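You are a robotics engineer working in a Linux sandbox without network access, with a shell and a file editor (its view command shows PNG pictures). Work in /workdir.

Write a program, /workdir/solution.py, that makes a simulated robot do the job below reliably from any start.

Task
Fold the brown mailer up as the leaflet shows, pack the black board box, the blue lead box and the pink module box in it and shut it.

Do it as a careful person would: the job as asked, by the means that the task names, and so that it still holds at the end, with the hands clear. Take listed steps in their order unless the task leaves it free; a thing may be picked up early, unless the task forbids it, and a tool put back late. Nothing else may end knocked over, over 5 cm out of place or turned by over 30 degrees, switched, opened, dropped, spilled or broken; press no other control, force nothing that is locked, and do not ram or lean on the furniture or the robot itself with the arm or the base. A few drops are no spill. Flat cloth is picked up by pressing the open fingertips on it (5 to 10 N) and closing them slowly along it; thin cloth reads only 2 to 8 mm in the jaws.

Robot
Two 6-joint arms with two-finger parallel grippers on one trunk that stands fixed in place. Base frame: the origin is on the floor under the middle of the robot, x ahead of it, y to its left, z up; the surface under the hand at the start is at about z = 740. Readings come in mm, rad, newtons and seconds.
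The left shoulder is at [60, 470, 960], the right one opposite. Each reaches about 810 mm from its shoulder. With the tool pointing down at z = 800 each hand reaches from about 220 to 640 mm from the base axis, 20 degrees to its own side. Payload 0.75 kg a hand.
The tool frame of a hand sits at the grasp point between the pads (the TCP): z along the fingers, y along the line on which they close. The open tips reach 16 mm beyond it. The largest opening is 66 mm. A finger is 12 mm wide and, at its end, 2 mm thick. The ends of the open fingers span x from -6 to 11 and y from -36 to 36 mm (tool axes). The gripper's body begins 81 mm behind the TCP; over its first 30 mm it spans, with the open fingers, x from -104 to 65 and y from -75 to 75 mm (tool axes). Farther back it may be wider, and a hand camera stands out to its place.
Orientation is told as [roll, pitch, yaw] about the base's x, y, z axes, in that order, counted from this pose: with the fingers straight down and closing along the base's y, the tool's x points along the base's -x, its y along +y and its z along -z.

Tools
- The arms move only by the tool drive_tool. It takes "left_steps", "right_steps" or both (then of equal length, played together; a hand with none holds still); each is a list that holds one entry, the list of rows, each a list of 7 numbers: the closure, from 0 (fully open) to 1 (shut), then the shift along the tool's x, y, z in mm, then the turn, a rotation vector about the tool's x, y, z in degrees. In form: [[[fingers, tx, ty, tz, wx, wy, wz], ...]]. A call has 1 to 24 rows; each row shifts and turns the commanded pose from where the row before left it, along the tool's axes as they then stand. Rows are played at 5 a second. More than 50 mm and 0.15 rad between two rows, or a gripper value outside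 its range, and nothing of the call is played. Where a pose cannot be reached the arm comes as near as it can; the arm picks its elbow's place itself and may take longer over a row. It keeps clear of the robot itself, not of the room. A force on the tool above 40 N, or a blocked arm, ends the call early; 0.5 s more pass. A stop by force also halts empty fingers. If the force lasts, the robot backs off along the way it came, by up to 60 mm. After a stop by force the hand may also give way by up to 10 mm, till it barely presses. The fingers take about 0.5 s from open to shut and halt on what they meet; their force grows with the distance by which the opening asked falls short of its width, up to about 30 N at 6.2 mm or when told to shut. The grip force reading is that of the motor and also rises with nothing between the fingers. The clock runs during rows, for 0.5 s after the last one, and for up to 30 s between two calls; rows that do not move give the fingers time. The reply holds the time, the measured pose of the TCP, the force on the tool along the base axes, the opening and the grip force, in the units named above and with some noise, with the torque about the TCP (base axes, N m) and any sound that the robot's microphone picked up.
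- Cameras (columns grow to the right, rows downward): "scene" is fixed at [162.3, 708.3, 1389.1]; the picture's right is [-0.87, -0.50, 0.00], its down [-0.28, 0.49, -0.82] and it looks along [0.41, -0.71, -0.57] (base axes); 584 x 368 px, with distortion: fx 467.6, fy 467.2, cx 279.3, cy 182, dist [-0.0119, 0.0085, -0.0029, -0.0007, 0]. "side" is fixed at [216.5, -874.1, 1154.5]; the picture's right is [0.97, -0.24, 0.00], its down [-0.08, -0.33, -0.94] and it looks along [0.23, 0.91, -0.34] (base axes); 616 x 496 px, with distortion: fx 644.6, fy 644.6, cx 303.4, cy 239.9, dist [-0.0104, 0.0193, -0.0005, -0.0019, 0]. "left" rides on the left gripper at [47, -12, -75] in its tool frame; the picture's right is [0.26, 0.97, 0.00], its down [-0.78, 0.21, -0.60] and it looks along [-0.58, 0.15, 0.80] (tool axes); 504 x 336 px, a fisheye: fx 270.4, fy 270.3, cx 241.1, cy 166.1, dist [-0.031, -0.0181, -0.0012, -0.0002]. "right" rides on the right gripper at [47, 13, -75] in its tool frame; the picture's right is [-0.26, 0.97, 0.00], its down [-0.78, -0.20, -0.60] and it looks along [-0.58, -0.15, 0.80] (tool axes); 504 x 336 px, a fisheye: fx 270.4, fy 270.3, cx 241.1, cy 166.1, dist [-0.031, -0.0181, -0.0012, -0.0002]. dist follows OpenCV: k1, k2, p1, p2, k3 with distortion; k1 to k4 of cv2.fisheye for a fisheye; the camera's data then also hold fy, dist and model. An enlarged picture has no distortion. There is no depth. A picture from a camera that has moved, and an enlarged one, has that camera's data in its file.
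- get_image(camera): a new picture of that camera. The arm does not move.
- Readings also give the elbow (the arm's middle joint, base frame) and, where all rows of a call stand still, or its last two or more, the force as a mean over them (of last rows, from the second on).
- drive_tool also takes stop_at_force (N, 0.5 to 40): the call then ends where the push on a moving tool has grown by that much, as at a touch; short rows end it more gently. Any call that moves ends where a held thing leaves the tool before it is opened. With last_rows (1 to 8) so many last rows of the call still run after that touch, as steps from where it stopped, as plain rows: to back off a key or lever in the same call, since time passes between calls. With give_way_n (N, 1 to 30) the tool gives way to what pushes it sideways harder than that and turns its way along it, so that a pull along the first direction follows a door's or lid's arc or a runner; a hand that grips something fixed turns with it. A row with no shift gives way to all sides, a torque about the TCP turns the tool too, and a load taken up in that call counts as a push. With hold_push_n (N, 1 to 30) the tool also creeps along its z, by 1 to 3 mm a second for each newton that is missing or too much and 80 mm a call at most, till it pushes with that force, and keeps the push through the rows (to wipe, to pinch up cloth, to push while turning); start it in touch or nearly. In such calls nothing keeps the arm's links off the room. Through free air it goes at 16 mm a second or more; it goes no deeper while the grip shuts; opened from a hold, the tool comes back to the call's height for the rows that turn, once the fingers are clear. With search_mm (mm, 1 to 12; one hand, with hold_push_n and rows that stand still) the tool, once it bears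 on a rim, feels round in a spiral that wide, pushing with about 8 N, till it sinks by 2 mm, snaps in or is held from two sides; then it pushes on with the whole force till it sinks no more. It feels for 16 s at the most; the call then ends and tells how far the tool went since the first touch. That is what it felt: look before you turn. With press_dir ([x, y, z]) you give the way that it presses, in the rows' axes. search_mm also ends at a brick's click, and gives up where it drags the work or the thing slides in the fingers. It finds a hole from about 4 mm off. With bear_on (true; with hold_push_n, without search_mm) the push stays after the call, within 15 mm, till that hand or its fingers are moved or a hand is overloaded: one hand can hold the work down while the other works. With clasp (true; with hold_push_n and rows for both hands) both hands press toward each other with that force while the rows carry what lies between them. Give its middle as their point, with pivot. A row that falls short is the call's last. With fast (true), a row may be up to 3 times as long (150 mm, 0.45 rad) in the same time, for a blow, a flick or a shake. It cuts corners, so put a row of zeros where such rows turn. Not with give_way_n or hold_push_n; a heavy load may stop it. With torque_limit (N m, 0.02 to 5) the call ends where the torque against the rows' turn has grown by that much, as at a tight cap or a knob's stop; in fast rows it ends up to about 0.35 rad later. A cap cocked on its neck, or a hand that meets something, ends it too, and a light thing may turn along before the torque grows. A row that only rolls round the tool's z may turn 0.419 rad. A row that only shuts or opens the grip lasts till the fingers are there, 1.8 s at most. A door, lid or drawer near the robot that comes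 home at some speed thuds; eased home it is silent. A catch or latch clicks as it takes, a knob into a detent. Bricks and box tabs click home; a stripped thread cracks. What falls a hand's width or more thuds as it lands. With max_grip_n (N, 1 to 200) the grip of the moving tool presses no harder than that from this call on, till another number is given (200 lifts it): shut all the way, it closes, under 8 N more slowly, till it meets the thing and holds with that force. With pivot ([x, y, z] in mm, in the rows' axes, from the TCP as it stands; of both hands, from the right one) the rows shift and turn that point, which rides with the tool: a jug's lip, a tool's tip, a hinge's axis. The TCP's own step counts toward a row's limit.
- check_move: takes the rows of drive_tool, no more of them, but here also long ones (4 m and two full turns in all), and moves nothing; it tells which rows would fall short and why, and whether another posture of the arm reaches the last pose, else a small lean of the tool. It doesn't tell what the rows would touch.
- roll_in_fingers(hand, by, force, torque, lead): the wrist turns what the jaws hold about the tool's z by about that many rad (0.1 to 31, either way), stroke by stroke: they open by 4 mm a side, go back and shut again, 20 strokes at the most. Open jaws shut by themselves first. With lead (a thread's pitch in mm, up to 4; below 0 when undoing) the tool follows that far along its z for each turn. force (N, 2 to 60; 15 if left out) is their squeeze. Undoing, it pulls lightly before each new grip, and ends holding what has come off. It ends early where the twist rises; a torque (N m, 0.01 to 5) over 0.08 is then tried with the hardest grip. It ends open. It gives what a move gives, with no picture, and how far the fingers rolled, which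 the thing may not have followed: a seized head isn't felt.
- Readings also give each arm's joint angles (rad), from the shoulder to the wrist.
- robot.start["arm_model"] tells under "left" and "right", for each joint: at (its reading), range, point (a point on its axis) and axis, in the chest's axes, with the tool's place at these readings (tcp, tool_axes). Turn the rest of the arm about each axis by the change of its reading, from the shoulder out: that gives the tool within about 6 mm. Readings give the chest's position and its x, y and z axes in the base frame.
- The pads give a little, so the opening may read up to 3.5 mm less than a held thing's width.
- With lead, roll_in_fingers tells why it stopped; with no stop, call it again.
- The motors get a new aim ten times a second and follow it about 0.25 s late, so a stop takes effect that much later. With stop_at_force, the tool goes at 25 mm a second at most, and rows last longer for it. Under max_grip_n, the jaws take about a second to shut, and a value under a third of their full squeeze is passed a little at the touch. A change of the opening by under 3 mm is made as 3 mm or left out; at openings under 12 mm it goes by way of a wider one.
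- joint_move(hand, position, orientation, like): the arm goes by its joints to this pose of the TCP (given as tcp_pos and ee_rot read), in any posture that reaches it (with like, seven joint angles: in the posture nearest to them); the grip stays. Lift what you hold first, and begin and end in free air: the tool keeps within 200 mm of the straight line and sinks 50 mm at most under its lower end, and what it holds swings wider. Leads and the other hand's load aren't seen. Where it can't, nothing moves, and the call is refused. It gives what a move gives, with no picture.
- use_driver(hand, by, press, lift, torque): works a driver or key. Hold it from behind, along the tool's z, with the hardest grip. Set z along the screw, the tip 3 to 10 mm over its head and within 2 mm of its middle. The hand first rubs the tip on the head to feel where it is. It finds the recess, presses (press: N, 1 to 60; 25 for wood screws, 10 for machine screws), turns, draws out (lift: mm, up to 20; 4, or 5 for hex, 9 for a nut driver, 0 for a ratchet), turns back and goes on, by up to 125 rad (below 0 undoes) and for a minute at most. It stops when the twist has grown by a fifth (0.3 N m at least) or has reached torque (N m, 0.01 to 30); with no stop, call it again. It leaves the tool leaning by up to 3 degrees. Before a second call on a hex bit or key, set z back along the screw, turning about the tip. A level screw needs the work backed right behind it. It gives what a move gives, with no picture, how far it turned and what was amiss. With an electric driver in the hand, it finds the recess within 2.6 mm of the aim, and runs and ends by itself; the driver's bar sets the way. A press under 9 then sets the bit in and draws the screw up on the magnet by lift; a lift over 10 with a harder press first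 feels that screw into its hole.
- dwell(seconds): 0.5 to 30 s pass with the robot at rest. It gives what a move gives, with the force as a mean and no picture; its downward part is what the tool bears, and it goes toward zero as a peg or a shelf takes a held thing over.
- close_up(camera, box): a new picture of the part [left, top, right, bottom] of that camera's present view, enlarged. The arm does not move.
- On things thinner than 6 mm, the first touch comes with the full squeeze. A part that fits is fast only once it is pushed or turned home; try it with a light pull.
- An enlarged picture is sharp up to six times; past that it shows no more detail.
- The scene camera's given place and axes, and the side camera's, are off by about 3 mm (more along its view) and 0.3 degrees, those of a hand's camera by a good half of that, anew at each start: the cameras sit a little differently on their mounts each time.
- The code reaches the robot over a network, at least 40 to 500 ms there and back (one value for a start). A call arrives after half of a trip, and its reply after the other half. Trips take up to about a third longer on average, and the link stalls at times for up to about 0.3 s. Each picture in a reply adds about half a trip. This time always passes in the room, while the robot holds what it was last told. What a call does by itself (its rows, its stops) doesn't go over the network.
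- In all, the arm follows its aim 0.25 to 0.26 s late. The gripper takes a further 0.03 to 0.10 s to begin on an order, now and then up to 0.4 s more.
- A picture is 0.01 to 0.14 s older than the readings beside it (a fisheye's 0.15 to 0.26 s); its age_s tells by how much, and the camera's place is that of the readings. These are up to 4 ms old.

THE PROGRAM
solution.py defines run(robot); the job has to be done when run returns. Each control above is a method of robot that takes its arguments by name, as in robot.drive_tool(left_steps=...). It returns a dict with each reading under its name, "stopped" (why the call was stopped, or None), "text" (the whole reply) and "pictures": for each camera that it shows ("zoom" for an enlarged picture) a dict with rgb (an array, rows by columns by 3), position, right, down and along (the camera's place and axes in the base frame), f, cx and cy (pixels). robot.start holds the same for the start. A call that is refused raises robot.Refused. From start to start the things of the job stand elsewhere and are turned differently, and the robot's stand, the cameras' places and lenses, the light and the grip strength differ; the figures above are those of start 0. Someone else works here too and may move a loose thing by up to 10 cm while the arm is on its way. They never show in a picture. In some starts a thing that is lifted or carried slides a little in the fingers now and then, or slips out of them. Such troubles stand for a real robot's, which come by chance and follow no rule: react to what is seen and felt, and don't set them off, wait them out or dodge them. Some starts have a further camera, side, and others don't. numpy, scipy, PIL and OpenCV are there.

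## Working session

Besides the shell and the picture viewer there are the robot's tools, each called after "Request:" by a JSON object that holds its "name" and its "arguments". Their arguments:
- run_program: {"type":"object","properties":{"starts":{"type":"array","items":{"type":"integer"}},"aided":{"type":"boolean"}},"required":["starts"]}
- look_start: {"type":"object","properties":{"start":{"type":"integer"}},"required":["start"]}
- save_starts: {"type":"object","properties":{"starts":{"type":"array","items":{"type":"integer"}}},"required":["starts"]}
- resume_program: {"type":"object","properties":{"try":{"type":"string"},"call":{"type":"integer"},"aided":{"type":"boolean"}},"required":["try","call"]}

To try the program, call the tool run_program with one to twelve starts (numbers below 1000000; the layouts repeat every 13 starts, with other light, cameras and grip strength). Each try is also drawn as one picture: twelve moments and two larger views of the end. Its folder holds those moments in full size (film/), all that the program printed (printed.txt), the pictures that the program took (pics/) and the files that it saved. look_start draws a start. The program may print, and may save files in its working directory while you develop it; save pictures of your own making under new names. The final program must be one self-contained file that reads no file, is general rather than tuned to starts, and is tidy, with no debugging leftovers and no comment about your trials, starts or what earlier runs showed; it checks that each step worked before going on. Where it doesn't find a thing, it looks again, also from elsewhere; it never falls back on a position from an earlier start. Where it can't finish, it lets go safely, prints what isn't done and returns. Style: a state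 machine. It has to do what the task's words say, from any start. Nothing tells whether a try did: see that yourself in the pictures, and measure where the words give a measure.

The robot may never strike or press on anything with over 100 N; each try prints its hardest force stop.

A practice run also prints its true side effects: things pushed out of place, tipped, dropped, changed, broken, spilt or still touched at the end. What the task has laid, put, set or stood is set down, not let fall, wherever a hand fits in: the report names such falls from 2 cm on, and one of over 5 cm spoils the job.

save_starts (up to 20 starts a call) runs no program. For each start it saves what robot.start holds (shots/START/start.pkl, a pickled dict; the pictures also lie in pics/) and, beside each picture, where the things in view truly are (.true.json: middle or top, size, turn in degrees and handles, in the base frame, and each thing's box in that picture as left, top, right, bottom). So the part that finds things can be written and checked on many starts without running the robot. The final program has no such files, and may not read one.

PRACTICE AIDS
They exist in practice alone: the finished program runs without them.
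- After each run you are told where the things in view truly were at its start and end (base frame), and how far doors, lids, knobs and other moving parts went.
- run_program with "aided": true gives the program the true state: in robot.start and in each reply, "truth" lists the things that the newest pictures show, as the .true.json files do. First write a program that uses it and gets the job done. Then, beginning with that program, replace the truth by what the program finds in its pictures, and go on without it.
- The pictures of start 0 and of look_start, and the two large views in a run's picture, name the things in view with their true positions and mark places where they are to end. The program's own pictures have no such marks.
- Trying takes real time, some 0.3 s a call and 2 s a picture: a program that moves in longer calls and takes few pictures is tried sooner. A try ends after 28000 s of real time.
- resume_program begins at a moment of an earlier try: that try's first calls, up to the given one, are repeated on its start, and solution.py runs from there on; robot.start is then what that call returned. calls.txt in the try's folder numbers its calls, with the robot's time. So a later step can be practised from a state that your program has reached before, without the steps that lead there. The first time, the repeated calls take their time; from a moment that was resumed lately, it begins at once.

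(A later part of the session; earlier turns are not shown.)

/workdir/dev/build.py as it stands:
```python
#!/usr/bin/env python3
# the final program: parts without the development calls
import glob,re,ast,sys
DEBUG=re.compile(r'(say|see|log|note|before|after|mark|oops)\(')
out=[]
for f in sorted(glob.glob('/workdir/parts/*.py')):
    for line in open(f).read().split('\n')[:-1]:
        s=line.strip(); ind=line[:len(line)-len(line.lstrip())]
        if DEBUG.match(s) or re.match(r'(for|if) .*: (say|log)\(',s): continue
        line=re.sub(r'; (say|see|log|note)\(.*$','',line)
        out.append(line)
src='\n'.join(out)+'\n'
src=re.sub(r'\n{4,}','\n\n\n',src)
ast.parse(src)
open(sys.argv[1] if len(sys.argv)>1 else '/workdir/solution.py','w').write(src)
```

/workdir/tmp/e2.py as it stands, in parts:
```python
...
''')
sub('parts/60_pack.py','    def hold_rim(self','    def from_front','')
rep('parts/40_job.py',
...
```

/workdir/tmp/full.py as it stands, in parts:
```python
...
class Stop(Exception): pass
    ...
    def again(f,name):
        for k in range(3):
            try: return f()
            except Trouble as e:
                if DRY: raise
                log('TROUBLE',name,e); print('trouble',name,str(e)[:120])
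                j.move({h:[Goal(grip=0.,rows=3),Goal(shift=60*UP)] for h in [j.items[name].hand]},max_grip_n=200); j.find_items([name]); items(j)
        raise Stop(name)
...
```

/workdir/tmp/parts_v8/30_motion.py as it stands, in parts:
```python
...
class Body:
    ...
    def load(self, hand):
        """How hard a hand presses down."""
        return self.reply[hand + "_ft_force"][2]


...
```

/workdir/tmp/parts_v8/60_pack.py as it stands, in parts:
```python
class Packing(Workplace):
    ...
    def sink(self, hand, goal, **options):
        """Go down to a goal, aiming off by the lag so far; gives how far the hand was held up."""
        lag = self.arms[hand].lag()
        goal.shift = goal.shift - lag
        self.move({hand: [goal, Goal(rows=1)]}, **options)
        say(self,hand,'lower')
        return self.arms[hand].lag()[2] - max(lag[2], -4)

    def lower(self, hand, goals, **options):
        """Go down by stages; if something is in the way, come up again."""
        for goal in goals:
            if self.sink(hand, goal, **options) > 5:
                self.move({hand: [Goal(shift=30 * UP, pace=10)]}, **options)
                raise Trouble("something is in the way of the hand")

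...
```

Request:
{"name": "resume_program", "arguments": {"try": "089_start112", "call": 707, "aided": true}}

```text
start 112: the program ran to its end; ended at 1426 s after 3 calls; force stops 0; side effects: none; picture: runs/091_start112/film.png
truly, at the start (base frame, mm): brown mailer middle [357.0, -28.0, 741.0], turned -60.0 degrees; black board box middle [362.0, -307.0, 749.0], turned -28.0 degrees; brown mailer inside top [360.0, -26.0, 743.0], turned -60.0 degrees; blue lead box middle [461.0, 249.0, 750.0], turned -11.0 degrees; pink module box middle [526.0, -339.0, 757.0], turned 49.0 degrees; brown mailer left outer wall middle [290.0, 86.0, 741.0], turned to -0.0 degrees (shut 90.0, open 0.0); brown mailer left back ear middle [366.0, 122.0, 741.0], turned to 0.0 degrees (shut 90.0, open 0.0); brown mailer back wall middle [431.0, 15.0, 741.0], turned to -0.0 degrees (shut 90.0, open 0.0); brown mailer left wall top middle [273.0, 114.0, 741.0], turned to 0.0 degrees (shut 90.0, open 0.0); brown mailer left front ear middle [221.0, 37.0, 741.0], turned to -0.0 degrees (shut 90.0, open 0.0); brown mailer front wall middle [283.0, -71.0, 741.0], turned to 0.0 degrees (shut 90.0, open 0.0); brown mailer left inner wall middle [257.0, 141.0, 741.0], turned to 0.0 degrees (shut 90.0, open 0.0); brown mailer left lid wing middle [447.0, 156.0, 741.0], turned to 0.0 degrees (shut 90.0, open 0.0); brown mailer lid middle [503.0, 57.0, 741.0], turned to -0.0 degrees (shut 90.0, open 0.0); brown mailer right inner wall middle [456.0, -198.0, 741.0], turned to 0.0 degrees (shut 90.0, open 0.0); brown mailer right front ear middle [347.0, -178.0, 741.0], turned to -0.0 degrees (shut 90.0, open 0.0)
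truly, at the end (base frame, mm): brown mailer middle [413.0, -19.0, 741.0], turned -88.0 degrees; black board box middle [423.0, -55.0, 752.0], turned 2.0 degrees; brown mailer inside top [417.0, -19.0, 743.0], turned -88.0 degrees; blue lead box middle [406.0, 304.0, 750.0], turned 11.0 degrees; pink module box middle [522.0, -420.0, 757.0], turned -174.0 degrees; brown mailer right lid wing middle [476.0, -130.0, 855.0], turned to -3.9 degrees (shut 90.0, open 0.0); brown mailer right wall top middle [417.0, -119.0, 799.0], turned to 92.6 degrees (shut 90.0, open 0.0); brown mailer tuck flap middle [471.0, -17.0, 935.0], turned to 0.1 degrees (shut 90.0, open 0.0); brown mailer right front ear middle [385.0, -120.0, 769.0], turned to 89.5 degrees (shut 90.0, open 0.0); brown mailer left outer wall middle [409.0, 84.0, 771.0], turned to 89.5 degrees (shut 90.0, open 0.0); brown mailer left wall top middle [409.0, 81.0, 800.0], turned to 89.2 degrees (shut 90.0, open 0.0); brown mailer right outer wall middle [417.0, -123.0, 771.0], turned to 89.5 degrees (shut 90.0, open 0.0); brown mailer left lid wing middle [466.0, 96.0, 855.0], turned to -0.1 degrees (shut 90.0, open 0.0); brown mailer right inner wall middle [416.0, -115.0, 771.0], turned to 86.6 degrees (shut 90.0, open 0.0); brown mailer left front ear middle [378.0, 80.0, 769.0], turned to 89.5 degrees (shut 90.0, open 0.0); brown mailer left back ear middle [441.0, 82.0, 769.0], turned to 89.5 degrees (shut 90.0, open 0.0)
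truly, parts that move: brown mailer left outer wall turns from 90 (shut) to 0 (open) degrees: -0 at the start, -0.1 to 90.4 on the way, 89.5 at the end; brown mailer left back ear turns from 90 (shut) to 0 (open) degrees: 0 at the start, -72.2 to 151.6 on the way, 89.5 at the end; brown mailer back wall turns from 90 (shut) to 0 (open) degrees: -0 at the start, -0.1 to 160.3 on the way, 89.4 at the end; brown mailer left wall top turns from 90 (shut) to 0 (open) degrees: 0 at the start, -0.7 to 98 on the way, 89.2 at the end; brown mailer left front ear turns from 90 (shut) to 0 (open) degrees: -0 at the start, -69.9 to 155.5 on the way, 89.5 at the end; brown mailer front wall turns from 90 (shut) to 0 (open) degrees: 0 at the start, 0 to 159.9 on the way, 90 at the end; brown mailer left inner wall turns from 90 (shut) to 0 (open) degrees: 0 at the start, 0 to 106.3 on the way, 90.1 at the end; brown mailer left lid wing turns from 90 (shut) to 0 (open) degrees: 0 at the start, -0.2 to 0.2 on the way, -0.1 at the end
{'left_tcp_pos': [390.8, 298.9, 802.5], 'left_ee_rot': [0.053, 0.243, -2.625], 'left_ft_force': [-0.3, -1.1, -1.7], 'left_ft_torque': [0.0, -0.03, 0.02], 'left_finger_gap': 66.1, 'left_joint angles': [0.579, 0.309, 0.0, 2.142, -0.367, 0.56, -1.754]}
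[('blue lead box', [406.0, 304.0, 750.0], 11.0, 0)]
```

```bash
cd /workdir && python3 - <<'E'
import cv2,numpy as np
ims=[cv2.imread(f'runs/091_start112/{n}.png') for n in 'ac']
h=420
cv2.imwrite('tmp/m.png',np.hstack([cv2.resize(i,(int(i.shape[1]*h/i.shape[0]),h)) for i in ims]))
E
```

```text
(no output)
```

View /workdir/tmp/m.png

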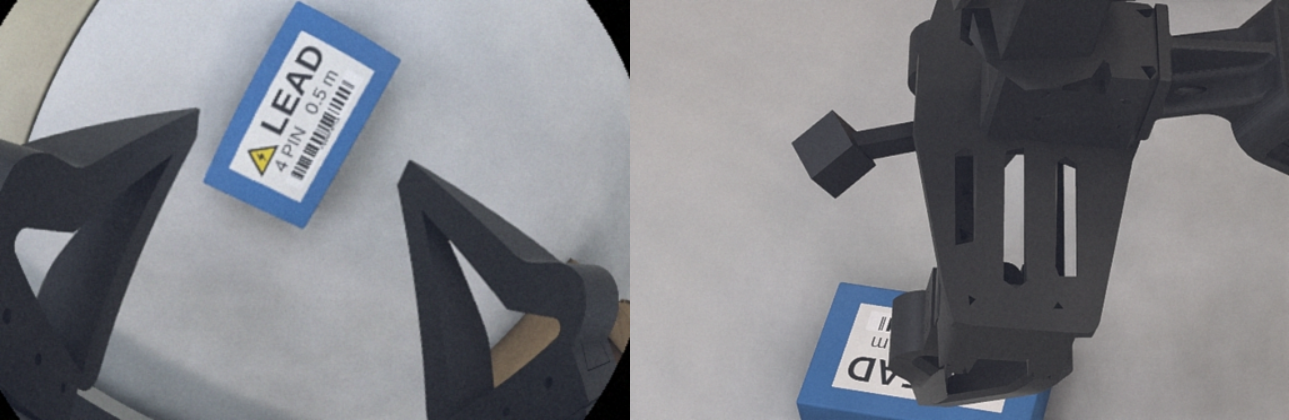

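Request:
{"name": "resume_program", "arguments": {"try": "089_start112", "call": 706, "aided": true}}

```text
start 112: the program ran to its end; ended at 1425 s after 3 calls; force stops 0; side effects: none; picture: runs/092_start112/film.png
truly, at the start (base frame, mm): brown mailer middle [357.0, -28.0, 741.0], turned -60.0 degrees; black board box middle [362.0, -307.0, 749.0], turned -28.0 degrees; brown mailer inside top [360.0, -26.0, 743.0], turned -60.0 degrees; blue lead box middle [461.0, 249.0, 750.0], turned -11.0 degrees; pink module box middle [526.0, -339.0, 757.0], turned 49.0 degrees; brown mailer left outer wall middle [290.0, 86.0, 741.0], turned to -0.0 degrees (shut 90.0, open 0.0); brown mailer left back ear middle [366.0, 122.0, 741.0], turned to 0.0 degrees (shut 90.0, open 0.0); brown mailer back wall middle [431.0, 15.0, 741.0], turned to -0.0 degrees (shut 90.0, open 0.0); brown mailer left wall top middle [273.0, 114.0, 741.0], turned to 0.0 degrees (shut 90.0, open 0.0); brown mailer left front ear middle [221.0, 37.0, 741.0], turned to -0.0 degrees (shut 90.0, open 0.0); brown mailer front wall middle [283.0, -71.0, 741.0], turned to 0.0 degrees (shut 90.0, open 0.0); brown mailer left inner wall middle [257.0, 141.0, 741.0], turned to 0.0 degrees (shut 90.0, open 0.0); brown mailer left lid wing middle [447.0, 156.0, 741.0], turned to 0.0 degrees (shut 90.0, open 0.0); brown mailer lid middle [503.0, 57.0, 741.0], turned to -0.0 degrees (shut 90.0, open 0.0); brown mailer right inner wall middle [456.0, -198.0, 741.0], turned to 0.0 degrees (shut 90.0, open 0.0); brown mailer right front ear middle [347.0, -178.0, 741.0], turned to -0.0 degrees (shut 90.0, open 0.0)
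truly, at the end (base frame, mm): brown mailer middle [413.0, -19.0, 741.0], turned -88.0 degrees; black board box middle [423.0, -55.0, 752.0], turned 2.0 degrees; brown mailer inside top [417.0, -19.0, 743.0], turned -88.0 degrees; blue lead box middle [406.0, 304.0, 750.0], turned 11.0 degrees; pink module box middle [522.0, -420.0, 757.0], turned -174.0 degrees; brown mailer right lid wing middle [476.0, -130.0, 855.0], turned to -3.9 degrees (shut 90.0, open 0.0); brown mailer right wall top middle [417.0, -119.0, 799.0], turned to 92.6 degrees (shut 90.0, open 0.0); brown mailer tuck flap middle [471.0, -17.0, 935.0], turned to 0.1 degrees (shut 90.0, open 0.0); brown mailer right front ear middle [385.0, -120.0, 769.0], turned to 89.5 degrees (shut 90.0, open 0.0); brown mailer left outer wall middle [409.0, 84.0, 771.0], turned to 89.5 degrees (shut 90.0, open 0.0); brown mailer left front ear middle [378.0, 80.0, 769.0], turned to 89.5 degrees (shut 90.0, open 0.0); brown mailer left wall top middle [409.0, 81.0, 800.0], turned to 89.2 degrees (shut 90.0, open 0.0); brown mailer right outer wall middle [417.0, -123.0, 771.0], turned to 89.5 degrees (shut 90.0, open 0.0); brown mailer left back ear middle [441.0, 82.0, 769.0], turned to 89.5 degrees (shut 90.0, open 0.0); brown mailer right inner wall middle [416.0, -115.0, 771.0], turned to 86.6 degrees (shut 90.0, open 0.0); brown mailer left inner wall middle [409.0, 77.0, 771.0], turned to 90.1 degrees (shut 90.0, open 0.0)
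truly, parts that move: brown mailer left outer wall turns from 90 (shut) to 0 (open) degrees: -0 at the start, -0.1 to 90.4 on the way, 89.5 at the end; brown mailer left back ear turns from 90 (shut) to 0 (open) degrees: 0 at the start, -72.2 to 151.6 on the way, 89.5 at the end; brown mailer back wall turns from 90 (shut) to 0 (open) degrees: -0 at the start, -0.1 to 160.3 on the way, 89.4 at the end; brown mailer left wall top turns from 90 (shut) to 0 (open) degrees: 0 at the start, -0.7 to 98 on the way, 89.2 at the end; brown mailer left front ear turns from 90 (shut) to 0 (open) degrees: -0 at the start, -69.9 to 155.5 on the way, 89.5 at the end; brown mailer front wall turns from 90 (shut) to 0 (open) degrees: 0 at the start, 0 to 159.9 on the way, 90 at the end; brown mailer left inner wall turns from 90 (shut) to 0 (open) degrees: 0 at the start, 0 to 106.3 on the way, 90.1 at the end; brown mailer left lid wing turns from 90 (shut) to 0 (open) degrees: 0 at the start, -0.2 to 0.2 on the way, -0.1 at the end
{'left_tcp_pos': [391.2, 299.0, 773.5], 'left_ee_rot': [0.054, 0.246, -2.623], 'left_ft_force': [0.7, -1.4, 1.8], 'left_ft_torque': [0.05, 0.04, 0.01], 'left_finger_gap': 66.1, 'left_joint angles': [0.579, 0.391, 0.0, 2.15, -0.435, 0.476, -1.674]}
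[('blue lead box', [406.0, 304.0, 750.0], 11.0, 0)]
```

```bash
cd /workdir && python3 - <<'E'
import cv2,numpy as np
ims=[cv2.imread(f'runs/092_start112/{n}.png') for n in 'ac']
h=420
cv2.imwrite('tmp/m.png',np.hstack([cv2.resize(i,(int(i.shape[1]*h/i.shape[0]),h)) for i in ims]))
E
grep -n "SIZES =" -A3 parts/10*; grep -n "class Item" -A25 parts/*.py | cut -d- -f3-; sed -n 50,112p parts/25_items.py; grep "^survey" runs/090_start11[12]/log.txt
```

```text
250:SIZES = {"black": (74.0, 50.0, 19.0), "blue": (80.0, 46.0, 21.0), "pink": (56.0, 42.0, 34.0)}
251-
252-
253-class Item:
parts/10_geometry.py:253:class Item:
    """A box that lies flat; heading is that of its long side."""

    def __init__(self, name, x, y, heading, size=None, floor=TABLE):
        self.name, self.heading, self.size = name, heading, size or SIZES[name]
        self.floor, self.centre = floor, np.array([x, y, floor + self.size[2] / 2])
        self.grip_height = max(5.0, self.size[2] - 16)
        self.hand, self.grasp = "left" if y > 0 else "right", None

    def corners(self):
        spans = np.array([(a, b, 0) for a in (-0.5, 0.5) for b in (-0.5, 0.5)]) * self.size
        return (self.centre + spans @ turn(UP, self.heading).T)[:, :2]
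        guess = seen + (cam["position"][:2] - seen) * size[2] / 2 / (cam["position"][2] - TABLE)
        for heading in (0, 60, 120):
            fit = least_squares(misses, [*guess, heading], loss="soft_l1", max_nfev=15)
            fits.append((np.abs(fit.fun).mean() + doubt, Item(name, *fit.x, size)))
    return min(fits, key=lambda fit: fit[0])


def sightings(cam, name):
    """What in a picture may be the named box on the table, as (doubt, item)."""
    step = 1.5
    grid = table_grid(step, (200, 770), (-590, 440))
    colours = sample(cam["colours"], project(cam, grid))
    unseen = ~np.isfinite(colours).all(-1)
    if name != "black":
        unseen |= has_colour("black", colours) & (colours.sum(-1) < 0.9)
    mask = ~grown(~grown(has_colour(name, colours), 3), 3)
    usable, clear = grown(mask, 2) & ~grown(unseen, 2), ~grown(unseen, 2)
    for blob in cv2.findContours(mask.astype(np.uint8), cv2.RETR_EXTERNAL, cv2.CHAIN_APPROX_NONE)[0]:
        hull = cv2.convexHull(blob)
        area = cv2.contourArea(hull) * step**2
        if not 1200 < area < 14000:
            continue
        inside = cv2.fillConvexPoly(np.zeros(mask.shape, np.uint8), hull, 1) > 0
        rim = grid[inside & grown(~inside, 1) & usable][::3, :2]
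        around = colours[grown(inside, 5) & ~inside & clear]
        if min(len(rim), len(around)) < 20:
            continue
        miss, item = fit_item(cam, name, rim)
        outline = item_outline(cam, *item.centre[:2], item.heading, item.size)
        label = (colours[inside & ~grown(~inside, 4)].mean(-1) > 0.6).sum() * step**2
        yield (miss + 5 * abs(1 - area / cv2.contourArea(outline.astype(np.float32)))
               + 4 * (~is_table(around) & ~is_card(around)).mean()
               + 0.4 * np.linalg.norm(item.centre - cam["position"]) / cam["f"]
               + 2.5 * (name == "black" and label < 300)), item


def find_item(views, name):
    """The likeliest sighting of a box in these pictures, or None."""
    doubt, item = min((seen for cam in views for seen in sightings(cam, name)),
                      key=lambda seen: seen[0], default=(np.inf, None))
    log('   find',name,f'{doubt:.1f}',item and (item.centre,round(item.heading),item.size[2]))
    return item if doubt < 5.5 else None


def find_in_tray(views, mailer, name):
    """The named box in the folded mailer, known by its white label and the colour round that."""
    grid = mailer.to_base(table_grid(1, (-55, 56), (-96, 97), CARD + SIZES[name][2]))
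    found = []
    for cam in views:
        colours = sample(cam["colours"], project(cam, grid))
        white = (colours.min(-1) > 0.4) & (np.abs(brownness(colours)) < 0.05)
        mask = ~grown(~grown(white & ~has_colour("pink", colours), 3), 3)
        for blob in cv2.findContours(mask.astype(np.uint8), cv2.RETR_EXTERNAL, cv2.CHAIN_APPROX_NONE)[0]:
            corners = cv2.boxPoints(cv2.minAreaRect(blob))
            label = cv2.fillConvexPoly(np.zeros(mask.shape, np.uint8), np.int32(corners), 1) > 0
            share = has_colour(name, colours[grown(label, 4) & ~grown(label, 1)]).mean()
            dv, du = max(np.diff(corners, axis=0), key=np.linalg.norm)
            x, y, _ = grid[label].mean(0)
            if label.sum() > 700: log('   tray',name,label.sum(),round(share,2),mailer.to_local([x,y,TABLE])[:2],round(wrap(np.degrees(np.arctan2(dv, du)),180)))
            if 700 < label.sum() < 3200 and share > 0.5:
                heading = mailer.heading + wrap(np.degrees(np.arctan2(dv, du)), 180)
                found.append((share * label.sum(), Item(name, x, y, heading, floor=TABLE + CARD)))
    return max(found, key=lambda seen: seen[0], default=(0, None))[1]
runs/090_start111/log.txt:survey 0.8554859161376953 2368 [array([ 1.3,  0.2, -0.3, -2.2, -3. , -3. ]), array([-0.7,  0.2, -0.5,  0.5,  0.3,  2.5])]
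runs/090_start112/log.txt:survey 0.7862796187400818 2356 [array([ 1. ,  0.1, -0.1, -3.4,  1.3, -0.9]), array([ 1.5,  0.5, -0.8, -3.7,  1.8,  1.3])]
```

View /workdir/tmp/m.png

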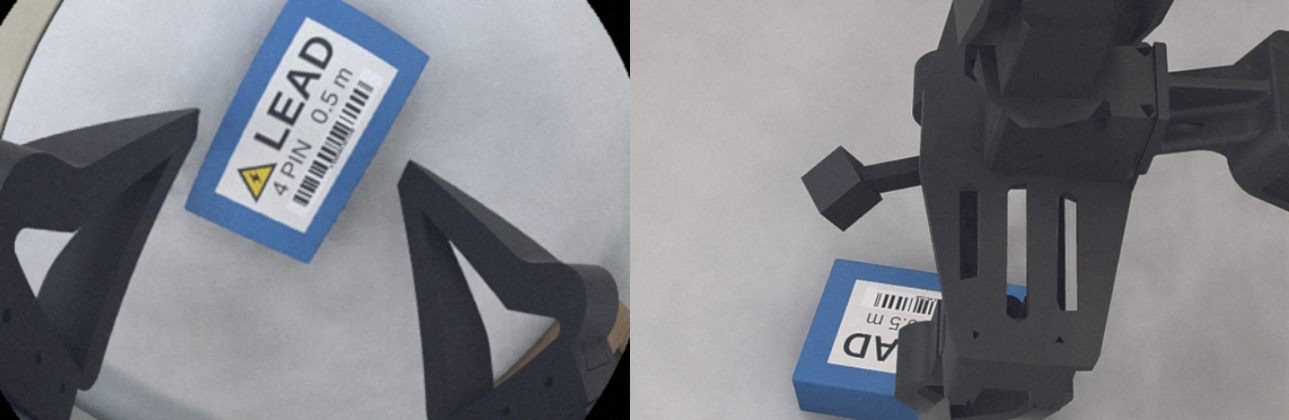

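```bash
cd /workdir && python3 - <<'E'
import glob,re,numpy as np
F=[];blocked=[]
for f in sorted(glob.glob('runs/*/log.txt')):
    L=open(f).read().split('\n')
    for i,l in enumerate(L):
        if l.strip().startswith('lower'):
            v=[np.array(x.split(),float) for x in re.findall(r'\[([^\]]*)\]',l)]
            nxt=L[i+1] if i+1<len(L) else ''
            if 'in the way' in nxt or (i+2<len(L) and 'in the way' in L[i+2] and 'lower' not in nxt): blocked.append((f[5:18],l.strip()[6:100]))
            elif 'lower' in nxt or 'picked' in nxt: F.append(v[2][2])
print(len(F),np.percentile(F,[0,1,10,50,90,97,99,100]))
for b in blocked: print(*b)
E
```

```text
927 [-2.4 -0.4  0.2  1.   1.7  2.2  2.9  8.1]
061_start4/lo r [ 0.   3.3 39. ] lag [2.  1.8 6. ] F [-2.1 -5.2 13.2] gap 41.4
061_start4/lo r [-0.1  1.8 38. ] lag [1.9 0.3 5. ] F [-4.6 -4.2 12.6] gap 41.4
064_start12/l l [-0.7 38.  59.1] lag [ 2.4 -6.3  7.8] F [-0.9  0.3 12. ] gap 44.5
065_start12/l r [-2.   5.1 41.6] lag [-0.9  3.6  5. ] F [-0.8  1.2  6.8] gap 41.3
070_start23/l l [-0.5 39.8 55.6] lag [-0.3  1.  -2.2] F [-2.5  4.8  0.6] gap 48.3
070_start24/l r [ 1.3  3.6 68.3] lag [ 4.7 -0.8 -4.8] F [-2.4 -4.5  0. ] gap 41.4
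```

```bash
cd /workdir && python3 - <<'E'
import sys; sys.path.insert(0,'dev')
p='parts/60_pack.py'; s=open(p).read()
a='''        """Go down by stages; if something is in the way, come up again."""
        for goal in goals:
            if self.sink(hand, goal, **options) > 5:
'''
b='''        """Go down by stages; if the hand is held up and bears on something, come up again."""
        for goal in goals:
            if self.sink(hand, goal, **options) > 5 and self.body.load(hand) > 4:
'''
assert a in s; open(p,'w').write(s.replace(a,b))
E
echo "" | python3 dev/mk.py; python3 dev/dry.py -b -l 8 | grep "FAIL\|dry ok\|lim\|DONE" | grep -v jump | head; python3 dev/build.py; cp solution.py tmp/final_v9.py; cp -r parts tmp/parts_v9; wc -l solution.py; grep -n "say(\|see(\|note(\|log(\|mark(" solution.py | head
```

```text
ALL DONE
dry ok
2052 solution.py
528:    shade = np.log(colours.sum(-1) + 0.2)
```

Request:
{"name": "run_program", "arguments": {"starts": [113,114,115,116,117,118,119,120,121,122,123,125]}}

```text
start 113: the program ran to its end; ended at 1932 s after 1055 calls; force stops 0; side effects: none; picture: runs/093_start113/film.png
truly, at the start (base frame, mm): brown mailer middle [344.0, -70.0, 741.0], turned -77.0 degrees; black board box middle [659.0, -226.0, 749.0], turned -8.0 degrees; brown mailer inside top [348.0, -69.0, 743.0], turned -77.0 degrees; blue lead box middle [543.0, 303.0, 750.0], turned -94.0 degrees; pink module box middle [414.0, -323.0, 757.0], turned 179.0 degrees; brown mailer right outer wall middle [373.0, -199.0, 741.0], turned to -0.0 degrees (shut 90.0, open 0.0); brown mailer right wall top middle [380.0, -231.0, 741.0], turned to 0.0 degrees (shut 90.0, open 0.0); brown mailer right inner wall middle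 [387.0, -262.0, 741.0], turned to 0.0 degrees (shut 90.0, open 0.0); brown mailer left wall top middle [308.0, 91.0, 741.0], turned to 0.0 degrees (shut 90.0, open 0.0); brown mailer left inner wall middle [301.0, 122.0, 741.0], turned to 0.0 degrees (shut 90.0, open 0.0); brown mailer right front ear middle [289.0, -210.0, 741.0], turned to -0.0 degrees (shut 90.0, open 0.0); brown mailer left outer wall middle [315.0, 60.0, 741.0], turned to -0.0 degrees (shut 90.0, open 0.0); brown mailer left back ear middle [399.0, 71.0, 741.0], turned to 0.0 degrees (shut 90.0, open 0.0); brown mailer right back ear middle [453.0, -173.0, 741.0], turned to 0.0 degrees (shut 90.0, open 0.0); brown mailer left front ear middle [235.0, 34.0, 741.0], turned to -0.0 degrees (shut 90.0, open 0.0); brown mailer front wall middle [261.0, -88.0, 741.0], turned to 0.0 degrees (shut 90.0, open 0.0)
truly, at the end (base frame, mm): brown mailer middle [392.0, -11.0, 741.0], turned -89.0 degrees; black board box middle [400.0, -37.0, 752.0], turned 2.0 degrees; brown mailer inside top [396.0, -11.0, 743.0], turned -89.0 degrees; blue lead box middle [401.0, 53.0, 753.0], turned -178.0 degrees; pink module box middle [401.0, 9.0, 760.0], turned -178.0 degrees; brown mailer left wall top middle [391.0, 89.0, 799.0], turned to 94.1 degrees (shut 90.0, open 0.0); brown mailer right wall top middle [393.0, -112.0, 799.0], turned to 92.3 degrees (shut 90.0, open 0.0); brown mailer left front ear middle [359.0, 88.0, 769.0], turned to 89.5 degrees (shut 90.0, open 0.0); brown mailer left lid wing middle [392.0, 64.0, 784.0], turned to 140.6 degrees (shut 90.0, open 0.0); brown mailer left outer wall middle [391.0, 92.0, 771.0], turned to 89.5 degrees (shut 90.0, open 0.0); brown mailer left inner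 wall middle [391.0, 85.0, 771.0], turned to 85.1 degrees (shut 90.0, open 0.0); brown mailer right lid wing middle [394.0, -103.0, 776.0], turned to 90.4 degrees (shut 90.0, open 0.0); brown mailer right outer wall middle [393.0, -115.0, 771.0], turned to 89.5 degrees (shut 90.0, open 0.0); brown mailer right inner wall middle [393.0, -108.0, 771.0], turned to 87.0 degrees (shut 90.0, open 0.0); brown mailer lid middle [393.0, -11.0, 797.0], turned to 91.3 degrees (shut 90.0, open 0.0); brown mailer left back ear middle [422.0, 89.0, 769.0], turned to 89.5 degrees (shut 90.0, open 0.0)
truly, parts that move: brown mailer right outer wall turns from 90 (shut) to 0 (open) degrees: -0 at the start, -0.1 to 90.5 on the way, 89.5 at the end; brown mailer right wall top turns from 90 (shut) to 0 (open) degrees: 0 at the start, -0.2 to 98.2 on the way, 92.3 at the end; brown mailer right inner wall turns from 90 (shut) to 0 (open) degrees: 0 at the start, -0.1 to 109.2 on the way, 87 at the end; brown mailer left wall top turns from 90 (shut) to 0 (open) degrees: 0 at the start, -0.8 to 99.3 on the way, 94.1 at the end; brown mailer left inner wall turns from 90 (shut) to 0 (open) degrees: 0 at the start, -0.1 to 102.9 on the way, 85.1 at the end; brown mailer right front ear turns from 90 (shut) to 0 (open) degrees: -0 at the start, -63.8 to 153.4 on the way, 89.5 at the end; brown mailer left outer wall turns from 90 (shut) to 0 (open) degrees: -0 at the start, -0.2 to 90.5 on the way, 89.5 at the end; brown mailer left back ear turns from 90 (shut) to 0 (open) degrees: 0 at the start, -71.5 to 151.8 on the way, 89.5 at the end
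trouble: the tuck flap is not in the fingers
trouble: the tuck flap is not in the fingers
The mailer is folded, packed and shut.

start 114: the program ran to its end; ended at 1806 s after 919 calls; force stops 0; side effects: none; picture: runs/093_start114/film.png
truly, at the start (base frame, mm): brown mailer middle [350.0, -101.0, 741.0], turned -54.0 degrees; black board box middle [637.0, -208.0, 749.0], turned 85.0 degrees; brown mailer inside top [353.0, -99.0, 743.0], turned -54.0 degrees; blue lead box middle [385.0, 238.0, 750.0], turned -59.0 degrees; pink module box middle [414.0, -385.0, 757.0], turned -52.0 degrees; brown mailer right front ear middle [355.0, -252.0, 741.0], turned to -0.0 degrees (shut 90.0, open 0.0); brown mailer right wall top middle [446.0, -235.0, 741.0], turned to 0.0 degrees (shut 90.0, open 0.0); brown mailer right outer wall middle [427.0, -209.0, 741.0], turned to -0.0 degrees (shut 90.0, open 0.0); brown mailer right inner wall middle [465.0, -260.0, 741.0], turned to 0.0 degrees (shut 90.0, open 0.0); brown mailer front wall middle [281.0, -151.0, 741.0], turned to 0.0 degrees (shut 90.0, open 0.0); brown mailer right back ear middle [491.0, -153.0, 741.0], turned to 0.0 degrees (shut 90.0, open 0.0); brown mailer left outer wall middle [272.0, 6.0, 741.0], turned to -0.0 degrees (shut 90.0, open 0.0); brown mailer left wall top middle [253.0, 32.0, 741.0], turned to 0.0 degrees (shut 90.0, open 0.0); brown mailer left inner wall middle [234.0, 58.0, 741.0], turned to 0.0 degrees (shut 90.0, open 0.0); brown mailer left back ear middle [344.0, 49.0, 741.0], turned to 0.0 degrees (shut 90.0, open 0.0); brown mailer left front ear middle [208.0, -50.0, 741.0], turned to -0.0 degrees (shut 90.0, open 0.0)
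truly, at the end (base frame, mm): brown mailer middle [403.0, -21.0, 741.0], turned -85.0 degrees; black board box middle [405.0, -72.0, 752.0], turned -171.0 degrees; brown mailer inside top [407.0, -20.0, 743.0], turned -85.0 degrees; blue lead box middle [406.0, 37.0, 753.0], turned -172.0 degrees; pink module box middle [411.0, -15.0, 760.0], turned 4.0 degrees; brown mailer left wall top middle [395.0, 79.0, 799.0], turned to 93.9 degrees (shut 90.0, open 0.0); brown mailer right wall top middle [410.0, -121.0, 799.0], turned to 92.5 degrees (shut 90.0, open 0.0); brown mailer left front ear middle [363.0, 76.0, 769.0], turned to 89.7 degrees (shut 90.0, open 0.0); brown mailer right front ear middle [379.0, -123.0, 769.0], turned to 89.5 degrees (shut 90.0, open 0.0); brown mailer left lid wing middle [396.0, 70.0, 776.0], turned to 92.8 degrees (shut 90.0, open 0.0); brown mailer left outer wall middle [394.0, 82.0, 771.0], turned to 89.6 degrees (shut 90.0, open 0.0); brown mailer left inner wall middle [395.0, 75.0, 771.0], turned to 85.4 degrees (shut 90.0, open 0.0); brown mailer right lid wing middle [410.0, -111.0, 776.0], turned to 94.1 degrees (shut 90.0, open 0.0); brown mailer right outer wall middle [411.0, -124.0, 771.0], turned to 89.5 degrees (shut 90.0, open 0.0); brown mailer right inner wall middle [410.0, -117.0, 771.0], turned to 86.8 degrees (shut 90.0, open 0.0); brown mailer lid middle [403.0, -21.0, 797.0], turned to 91.5 degrees (shut 90.0, open 0.0)
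truly, parts that move: brown mailer right front ear turns from 90 (shut) to 0 (open) degrees: -0 at the start, -66.5 to 149.3 on the way, 89.5 at the end; brown mailer right wall top turns from 90 (shut) to 0 (open) degrees: 0 at the start, -0.3 to 99.3 on the way, 92.5 at the end; brown mailer right outer wall turns from 90 (shut) to 0 (open) degrees: -0 at the start, -0.1 to 90.5 on the way, 89.5 at the end; brown mailer right inner wall turns from 90 (shut) to 0 (open) degrees: 0 at the start, -0.1 to 105.7 on the way, 86.8 at the end; brown mailer front wall turns from 90 (shut) to 0 (open) degrees: 0 at the start, 0 to 158.8 on the way, 89.4 at the end; brown mailer right back ear turns from 90 (shut) to 0 (open) degrees: 0 at the start, -70.2 to 152.8 on the way, 89.5 at the end; brown mailer left outer wall turns from 90 (shut) to 0 (open) degrees: -0 at the start, -0.4 to 90.6 on the way, 89.6 at the end; brown mailer left wall top turns from 90 (shut) to 0 (open) degrees: 0 at the start, -0.8 to 98.9 on the way, 93.9 at the end
The mailer is folded, packed and shut.

start 115: the program ran to its end; ended at 1941 s after 889 calls; force stops 0; side effects: none; picture: runs/093_start115/film.png
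truly, at the start (base frame, mm): brown mailer middle [350.0, -109.0, 741.0], turned -96.0 degrees; black board box middle [487.0, -369.0, 749.0], turned 12.0 degrees; brown mailer inside top [354.0, -110.0, 743.0], turned -96.0 degrees; blue lead box middle [419.0, 238.0, 750.0], turned -33.0 degrees; pink module box middle [591.0, -288.0, 757.0], turned 110.0 degrees; brown mailer left wall top middle [366.0, 55.0, 741.0], turned to 0.0 degrees (shut 90.0, open 0.0); brown mailer left inner wall middle [369.0, 86.0, 741.0], turned to 0.0 degrees (shut 90.0, open 0.0); brown mailer left outer wall middle [363.0, 23.0, 741.0], turned to -0.0 degrees (shut 90.0, open 0.0); brown mailer left front ear middle [278.0, 23.0, 741.0], turned to -0.0 degrees (shut 90.0, open 0.0); brown mailer left back ear middle [446.0, 7.0, 741.0], turned to 0.0 degrees (shut 90.0, open 0.0); brown mailer right outer wall middle [337.0, -241.0, 741.0], turned to -0.0 degrees (shut 90.0, open 0.0); brown mailer right wall top middle [334.0, -273.0, 741.0], turned to 0.0 degrees (shut 90.0, open 0.0); brown mailer right inner wall middle [330.0, -305.0, 741.0], turned to 0.0 degrees (shut 90.0, open 0.0); brown mailer right back ear middle [421.0, -242.0, 741.0], turned to 0.0 degrees (shut 90.0, open 0.0); brown mailer right front ear middle [254.0, -225.0, 741.0], turned to -0.0 degrees (shut 90.0, open 0.0); brown mailer front wall middle [265.0, -101.0, 741.0], turned to 0.0 degrees (shut 90.0, open 0.0)
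truly, at the end (base frame, mm): brown mailer middle [411.0, -14.0, 741.0], turned -87.0 degrees; black board box middle [415.0, -64.0, 752.0], turned 4.0 degrees; brown mailer inside top [415.0, -14.0, 743.0], turned -87.0 degrees; blue lead box middle [415.0, 43.0, 753.0], turned -179.0 degrees; pink module box middle [420.0, -6.0, 760.0], turned -178.0 degrees; brown mailer left wall top middle [407.0, 86.0, 799.0], turned to 93.4 degrees (shut 90.0, open 0.0); brown mailer right wall top middle [415.0, -114.0, 799.0], turned to 92.4 degrees (shut 90.0, open 0.0); brown mailer right front ear middle [383.0, -115.0, 769.0], turned to 89.5 degrees (shut 90.0, open 0.0); brown mailer left front ear middle [375.0, 85.0, 769.0], turned to 89.7 degrees (shut 90.0, open 0.0); brown mailer right lid wing middle [416.0, -105.0, 776.0], turned to 93.2 degrees (shut 90.0, open 0.0); brown mailer left lid wing middle [408.0, 78.0, 776.0], turned to 89.3 degrees (shut 90.0, open 0.0); brown mailer left outer wall middle [406.0, 90.0, 771.0], turned to 89.5 degrees (shut 90.0, open 0.0); brown mailer right outer wall middle [415.0, -117.0, 771.0], turned to 89.5 degrees (shut 90.0, open 0.0); brown mailer right inner wall middle [415.0, -110.0, 771.0], turned to 86.9 degrees (shut 90.0, open 0.0); brown mailer left inner wall middle [407.0, 82.0, 771.0], turned to 85.8 degrees (shut 90.0, open 0.0); brown mailer lid middle [412.0, -14.0, 797.0], turned to 91.5 degrees (shut 90.0, open 0.0)
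truly, parts that move: brown mailer left wall top turns from 90 (shut) to 0 (open) degrees: 0 at the start, -0.7 to 97.9 on the way, 93.4 at the end; brown mailer left inner wall turns from 90 (shut) to 0 (open) degrees: 0 at the start, -0.1 to 109.5 on the way, 85.8 at the end; brown mailer left outer wall turns from 90 (shut) to 0 (open) degrees: -0 at the start, -0.6 to 90 on the way, 89.5 at the end; brown mailer left front ear turns from 90 (shut) to 0 (open) degrees: -0 at the start, -72.8 to 156.1 on the way, 89.7 at the end; brown mailer left back ear turns from 90 (shut) to 0 (open) degrees: 0 at the start, -74.7 to 149.1 on the way, 89.5 at the end; brown mailer right outer wall turns from 90 (shut) to 0 (open) degrees: -0 at the start, -0.1 to 90.7 on the way, 89.5 at the end; brown mailer right wall top turns from 90 (shut) to 0 (open) degrees: 0 at the start, -0.2 to 98.6 on the way, 92.4 at the end; brown mailer right inner wall turns from 90 (shut) to 0 (open) degrees: 0 at the start, -0.2 to 105.8 on the way, 86.9 at the end
The mailer is folded, packed and shut.

start 116: the program ran to its end; ended at 2077 s after 908 calls; force stops 0; side effects: none; picture: runs/093_start116/film.png
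truly, at the start (base frame, mm): brown mailer middle [429.0, -142.0, 741.0], turned -4.0 degrees; black board box middle [290.0, -478.0, 749.0], turned -31.0 degrees; brown mailer inside top [429.0, -138.0, 743.0], turned -4.0 degrees; blue lead box middle [526.0, 289.0, 750.0], turned 37.0 degrees; pink module box middle [279.0, -291.0, 757.0], turned 112.0 degrees; brown mailer left lid wing middle [327.0, 35.0, 741.0], turned to 0.0 degrees (shut 90.0, open 0.0); brown mailer lid middle [440.0, 27.0, 741.0], turned to -0.0 degrees (shut 90.0, open 0.0); brown mailer left back ear middle [310.0, -50.0, 741.0], turned to 0.0 degrees (shut 90.0, open 0.0); brown mailer tuck flap middle [445.0, 107.0, 741.0], turned to -0.0 degrees (shut 90.0, open 0.0); brown mailer back wall middle [434.0, -57.0, 741.0], turned to -0.0 degrees (shut 90.0, open 0.0); brown mailer front wall middle [424.0, -227.0, 741.0], turned to 0.0 degrees (shut 90.0, open 0.0); brown mailer left outer wall middle [297.0, -134.0, 741.0], turned to -0.0 degrees (shut 90.0, open 0.0); brown mailer left wall top middle [265.0, -132.0, 741.0], turned to 0.0 degrees (shut 90.0, open 0.0); brown mailer right lid wing middle [553.0, 21.0, 741.0], turned to 0.0 degrees (shut 90.0, open 0.0); brown mailer left inner wall middle [233.0, -130.0, 741.0], turned to 0.0 degrees (shut 90.0, open 0.0); brown mailer left front ear middle [299.0, -218.0, 741.0], turned to -0.0 degrees (shut 90.0, open 0.0)
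truly, at the end (base frame, mm): brown mailer middle [421.0, -25.0, 741.0], turned -89.0 degrees; black board box middle [429.0, -76.0, 752.0], turned -173.0 degrees; brown mailer inside top [425.0, -25.0, 743.0], turned -89.0 degrees; blue lead box middle [427.0, 31.0, 753.0], turned 2.0 degrees; pink module box middle [425.0, -19.0, 760.0], turned 1.0 degrees; brown mailer right wall top middle [422.0, -125.0, 799.0], turned to 92.4 degrees (shut 90.0, open 0.0); brown mailer left wall top middle [419.0, 76.0, 799.0], turned to 93.8 degrees (shut 90.0, open 0.0); brown mailer right front ear middle [391.0, -125.0, 769.0], turned to 89.5 degrees (shut 90.0, open 0.0); brown mailer left front ear middle [387.0, 75.0, 769.0], turned to 89.5 degrees (shut 90.0, open 0.0); brown mailer right lid wing middle [423.0, -116.0, 776.0], turned to 91.6 degrees (shut 90.0, open 0.0); brown mailer left lid wing middle [419.0, 67.0, 776.0], turned to 91.5 degrees (shut 90.0, open 0.0); brown mailer right outer wall middle [423.0, -128.0, 771.0], turned to 89.5 degrees (shut 90.0, open 0.0); brown mailer left outer wall middle [419.0, 79.0, 771.0], turned to 89.5 degrees (shut 90.0, open 0.0); brown mailer right inner wall middle [422.0, -121.0, 771.0], turned to 86.9 degrees (shut 90.0, open 0.0); brown mailer left inner wall middle [419.0, 72.0, 771.0], turned to 85.5 degrees (shut 90.0, open 0.0); brown mailer lid middle [421.0, -25.0, 797.0], turned to 91.5 degrees (shut 90.0, open 0.0)
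truly, parts that move: brown mailer left lid wing turns from 90 (shut) to 0 (open) degrees: 0 at the start, -0.1 to 153.3 on the way, 91.5 at the end; brown mailer lid turns from 90 (shut) to 0 (open) degrees: -0 at the start, -10.4 to 91.5 on the way, 91.5 at the end; brown mailer left back ear turns from 90 (shut) to 0 (open) degrees: 0 at the start, -72.8 to 152.2 on the way, 89.5 at the end; brown mailer tuck flap turns from 90 (shut) to 0 (open) degrees: -0 at the start, -0.2 to 125.1 on the way, 88 at the end; brown mailer back wall turns from 90 (shut) to 0 (open) degrees: -0 at the start, -0.1 to 160.5 on the way, 91.3 at the end; brown mailer front wall turns from 90 (shut) to 0 (open) degrees: 0 at the start, 0 to 161.4 on the way, 89.4 at the end; brown mailer left outer wall turns from 90 (shut) to 0 (open) degrees: -0 at the start, -1.9 to 90.5 on the way, 89.5 at the end; brown mailer left wall top turns from 90 (shut) to 0 (open) degrees: 0 at the start, -1.5 to 98.7 on the way, 93.8 at the end
The mailer is folded, packed and shut.

start 117: the program ran to its end; ended at 1944 s after 888 calls; force stops 0; side effects: none; picture: runs/093_start117/film.png
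truly, at the start (base frame, mm): brown mailer middle [376.0, -58.0, 741.0], turned -78.0 degrees; black board box middle [497.0, -342.0, 749.0], turned -174.0 degrees; brown mailer inside top [380.0, -57.0, 743.0], turned -78.0 degrees; blue lead box middle [441.0, 276.0, 750.0], turned 47.0 degrees; pink module box middle [647.0, -234.0, 757.0], turned -85.0 degrees; brown mailer right inner wall middle [417.0, -250.0, 741.0], turned to 0.0 degrees (shut 90.0, open 0.0); brown mailer right wall top middle [410.0, -219.0, 741.0], turned to 0.0 degrees (shut 90.0, open 0.0); brown mailer right outer wall middle [404.0, -188.0, 741.0], turned to -0.0 degrees (shut 90.0, open 0.0); brown mailer right back ear middle [484.0, -163.0, 741.0], turned to 0.0 degrees (shut 90.0, open 0.0); brown mailer left wall top middle [342.0, 103.0, 741.0], turned to 0.0 degrees (shut 90.0, open 0.0); brown mailer left outer wall middle [349.0, 72.0, 741.0], turned to -0.0 degrees (shut 90.0, open 0.0); brown mailer left inner wall middle [335.0, 134.0, 741.0], turned to 0.0 degrees (shut 90.0, open 0.0); brown mailer right front ear middle [320.0, -198.0, 741.0], turned to -0.0 degrees (shut 90.0, open 0.0); brown mailer left front ear middle [268.0, 47.0, 741.0], turned to -0.0 degrees (shut 90.0, open 0.0); brown mailer left back ear middle [432.0, 82.0, 741.0], turned to 0.0 degrees (shut 90.0, open 0.0); brown mailer right lid wing middle [566.0, -133.0, 741.0], turned to 0.0 degrees (shut 90.0, open 0.0)
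truly, at the end (base frame, mm): brown mailer middle [408.0, -25.0, 741.0], turned -89.0 degrees; black board box middle [416.0, -77.0, 752.0], turned -176.0 degrees; brown mailer inside top [412.0, -25.0, 743.0], turned -89.0 degrees; blue lead box middle [407.0, 30.0, 753.0], turned -1.0 degrees; pink module box middle [410.0, -24.0, 760.0], turned -180.0 degrees; brown mailer right wall top middle [409.0, -125.0, 799.0], turned to 92.8 degrees (shut 90.0, open 0.0); brown mailer left wall top middle [406.0, 76.0, 799.0], turned to 93.6 degrees (shut 90.0, open 0.0); brown mailer right front ear middle [377.0, -125.0, 769.0], turned to 89.5 degrees (shut 90.0, open 0.0); brown mailer left front ear middle [374.0, 75.0, 769.0], turned to 89.6 degrees (shut 90.0, open 0.0); brown mailer right lid wing middle [409.0, -117.0, 776.0], turned to 89.4 degrees (shut 90.0, open 0.0); brown mailer left lid wing middle [407.0, 66.0, 776.0], turned to 92.5 degrees (shut 90.0, open 0.0); brown mailer right outer wall middle [409.0, -128.0, 771.0], turned to 89.5 degrees (shut 90.0, open 0.0); brown mailer right inner wall middle [409.0, -121.0, 771.0], turned to 86.5 degrees (shut 90.0, open 0.0); brown mailer left outer wall middle [406.0, 79.0, 771.0], turned to 89.5 degrees (shut 90.0, open 0.0); brown mailer left inner wall middle [406.0, 72.0, 771.0], turned to 85.7 degrees (shut 90.0, open 0.0); brown mailer lid middle [408.0, -25.0, 797.0], turned to 91.5 degrees (shut 90.0, open 0.0)
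truly, parts that move: brown mailer right inner wall turns from 90 (shut) to 0 (open) degrees: 0 at the start, 0 to 109.7 on the way, 86.5 at the end; brown mailer right wall top turns from 90 (shut) to 0 (open) degrees: 0 at the start, -0.2 to 98.7 on the way, 92.8 at the end; brown mailer right outer wall turns from 90 (shut) to 0 (open) degrees: -0 at the start, -0.1 to 90.4 on the way, 89.5 at the end; brown mailer right back ear turns from 90 (shut) to 0 (open) degrees: 0 at the start, -71.7 to 149.9 on the way, 89.5 at the end; brown mailer left wall top turns from 90 (shut) to 0 (open) degrees: 0 at the start, -0.7 to 98.7 on the way, 93.6 at the end; brown mailer left outer wall turns from 90 (shut) to 0 (open) degrees: -0 at the start, -0.1 to 90.5 on the way, 89.5 at the end; brown mailer left inner wall turns from 90 (shut) to 0 (open) degrees: 0 at the start, -0.2 to 103.8 on the way, 85.7 at the end; brown mailer right front ear turns from 90 (shut) to 0 (open) degrees: -0 at the start, -51.9 to 151 on the way, 89.5 at the end
The mailer is folded, packed and shut.

start 118: the program ran to its end; ended at 1674 s after 845 calls; force stops 0; side effects: none; picture: runs/093_start118/film.png
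truly, at the start (base frame, mm): brown mailer middle [353.0, -75.0, 741.0], turned -102.0 degrees; black board box middle [588.0, -415.0, 749.0], turned -79.0 degrees; brown mailer inside top [357.0, -76.0, 743.0], turned -102.0 degrees; blue lead box middle [612.0, 225.0, 750.0], turned 164.0 degrees; pink module box middle [500.0, -315.0, 757.0], turned -111.0 degrees; brown mailer left outer wall middle [381.0, 54.0, 741.0], turned to -0.0 degrees (shut 90.0, open 0.0); brown mailer left wall top middle [387.0, 86.0, 741.0], turned to 0.0 degrees (shut 90.0, open 0.0); brown mailer left front ear middle [297.0, 64.0, 741.0], turned to -0.0 degrees (shut 90.0, open 0.0); brown mailer left inner wall middle [394.0, 117.0, 741.0], turned to 0.0 degrees (shut 90.0, open 0.0); brown mailer left back ear middle [461.0, 29.0, 741.0], turned to 0.0 degrees (shut 90.0, open 0.0); brown mailer front wall middle [269.0, -57.0, 741.0], turned to 0.0 degrees (shut 90.0, open 0.0); brown mailer back wall middle [437.0, -93.0, 741.0], turned to -0.0 degrees (shut 90.0, open 0.0); brown mailer left lid wing middle [543.0, 0.0, 741.0], turned to 0.0 degrees (shut 90.0, open 0.0); brown mailer lid middle [519.0, -111.0, 741.0], turned to -0.0 degrees (shut 90.0, open 0.0); brown mailer right back ear middle [409.0, -215.0, 741.0], turned to 0.0 degrees (shut 90.0, open 0.0); brown mailer right lid wing middle [496.0, -221.0, 741.0], turned to 0.0 degrees (shut 90.0, open 0.0)
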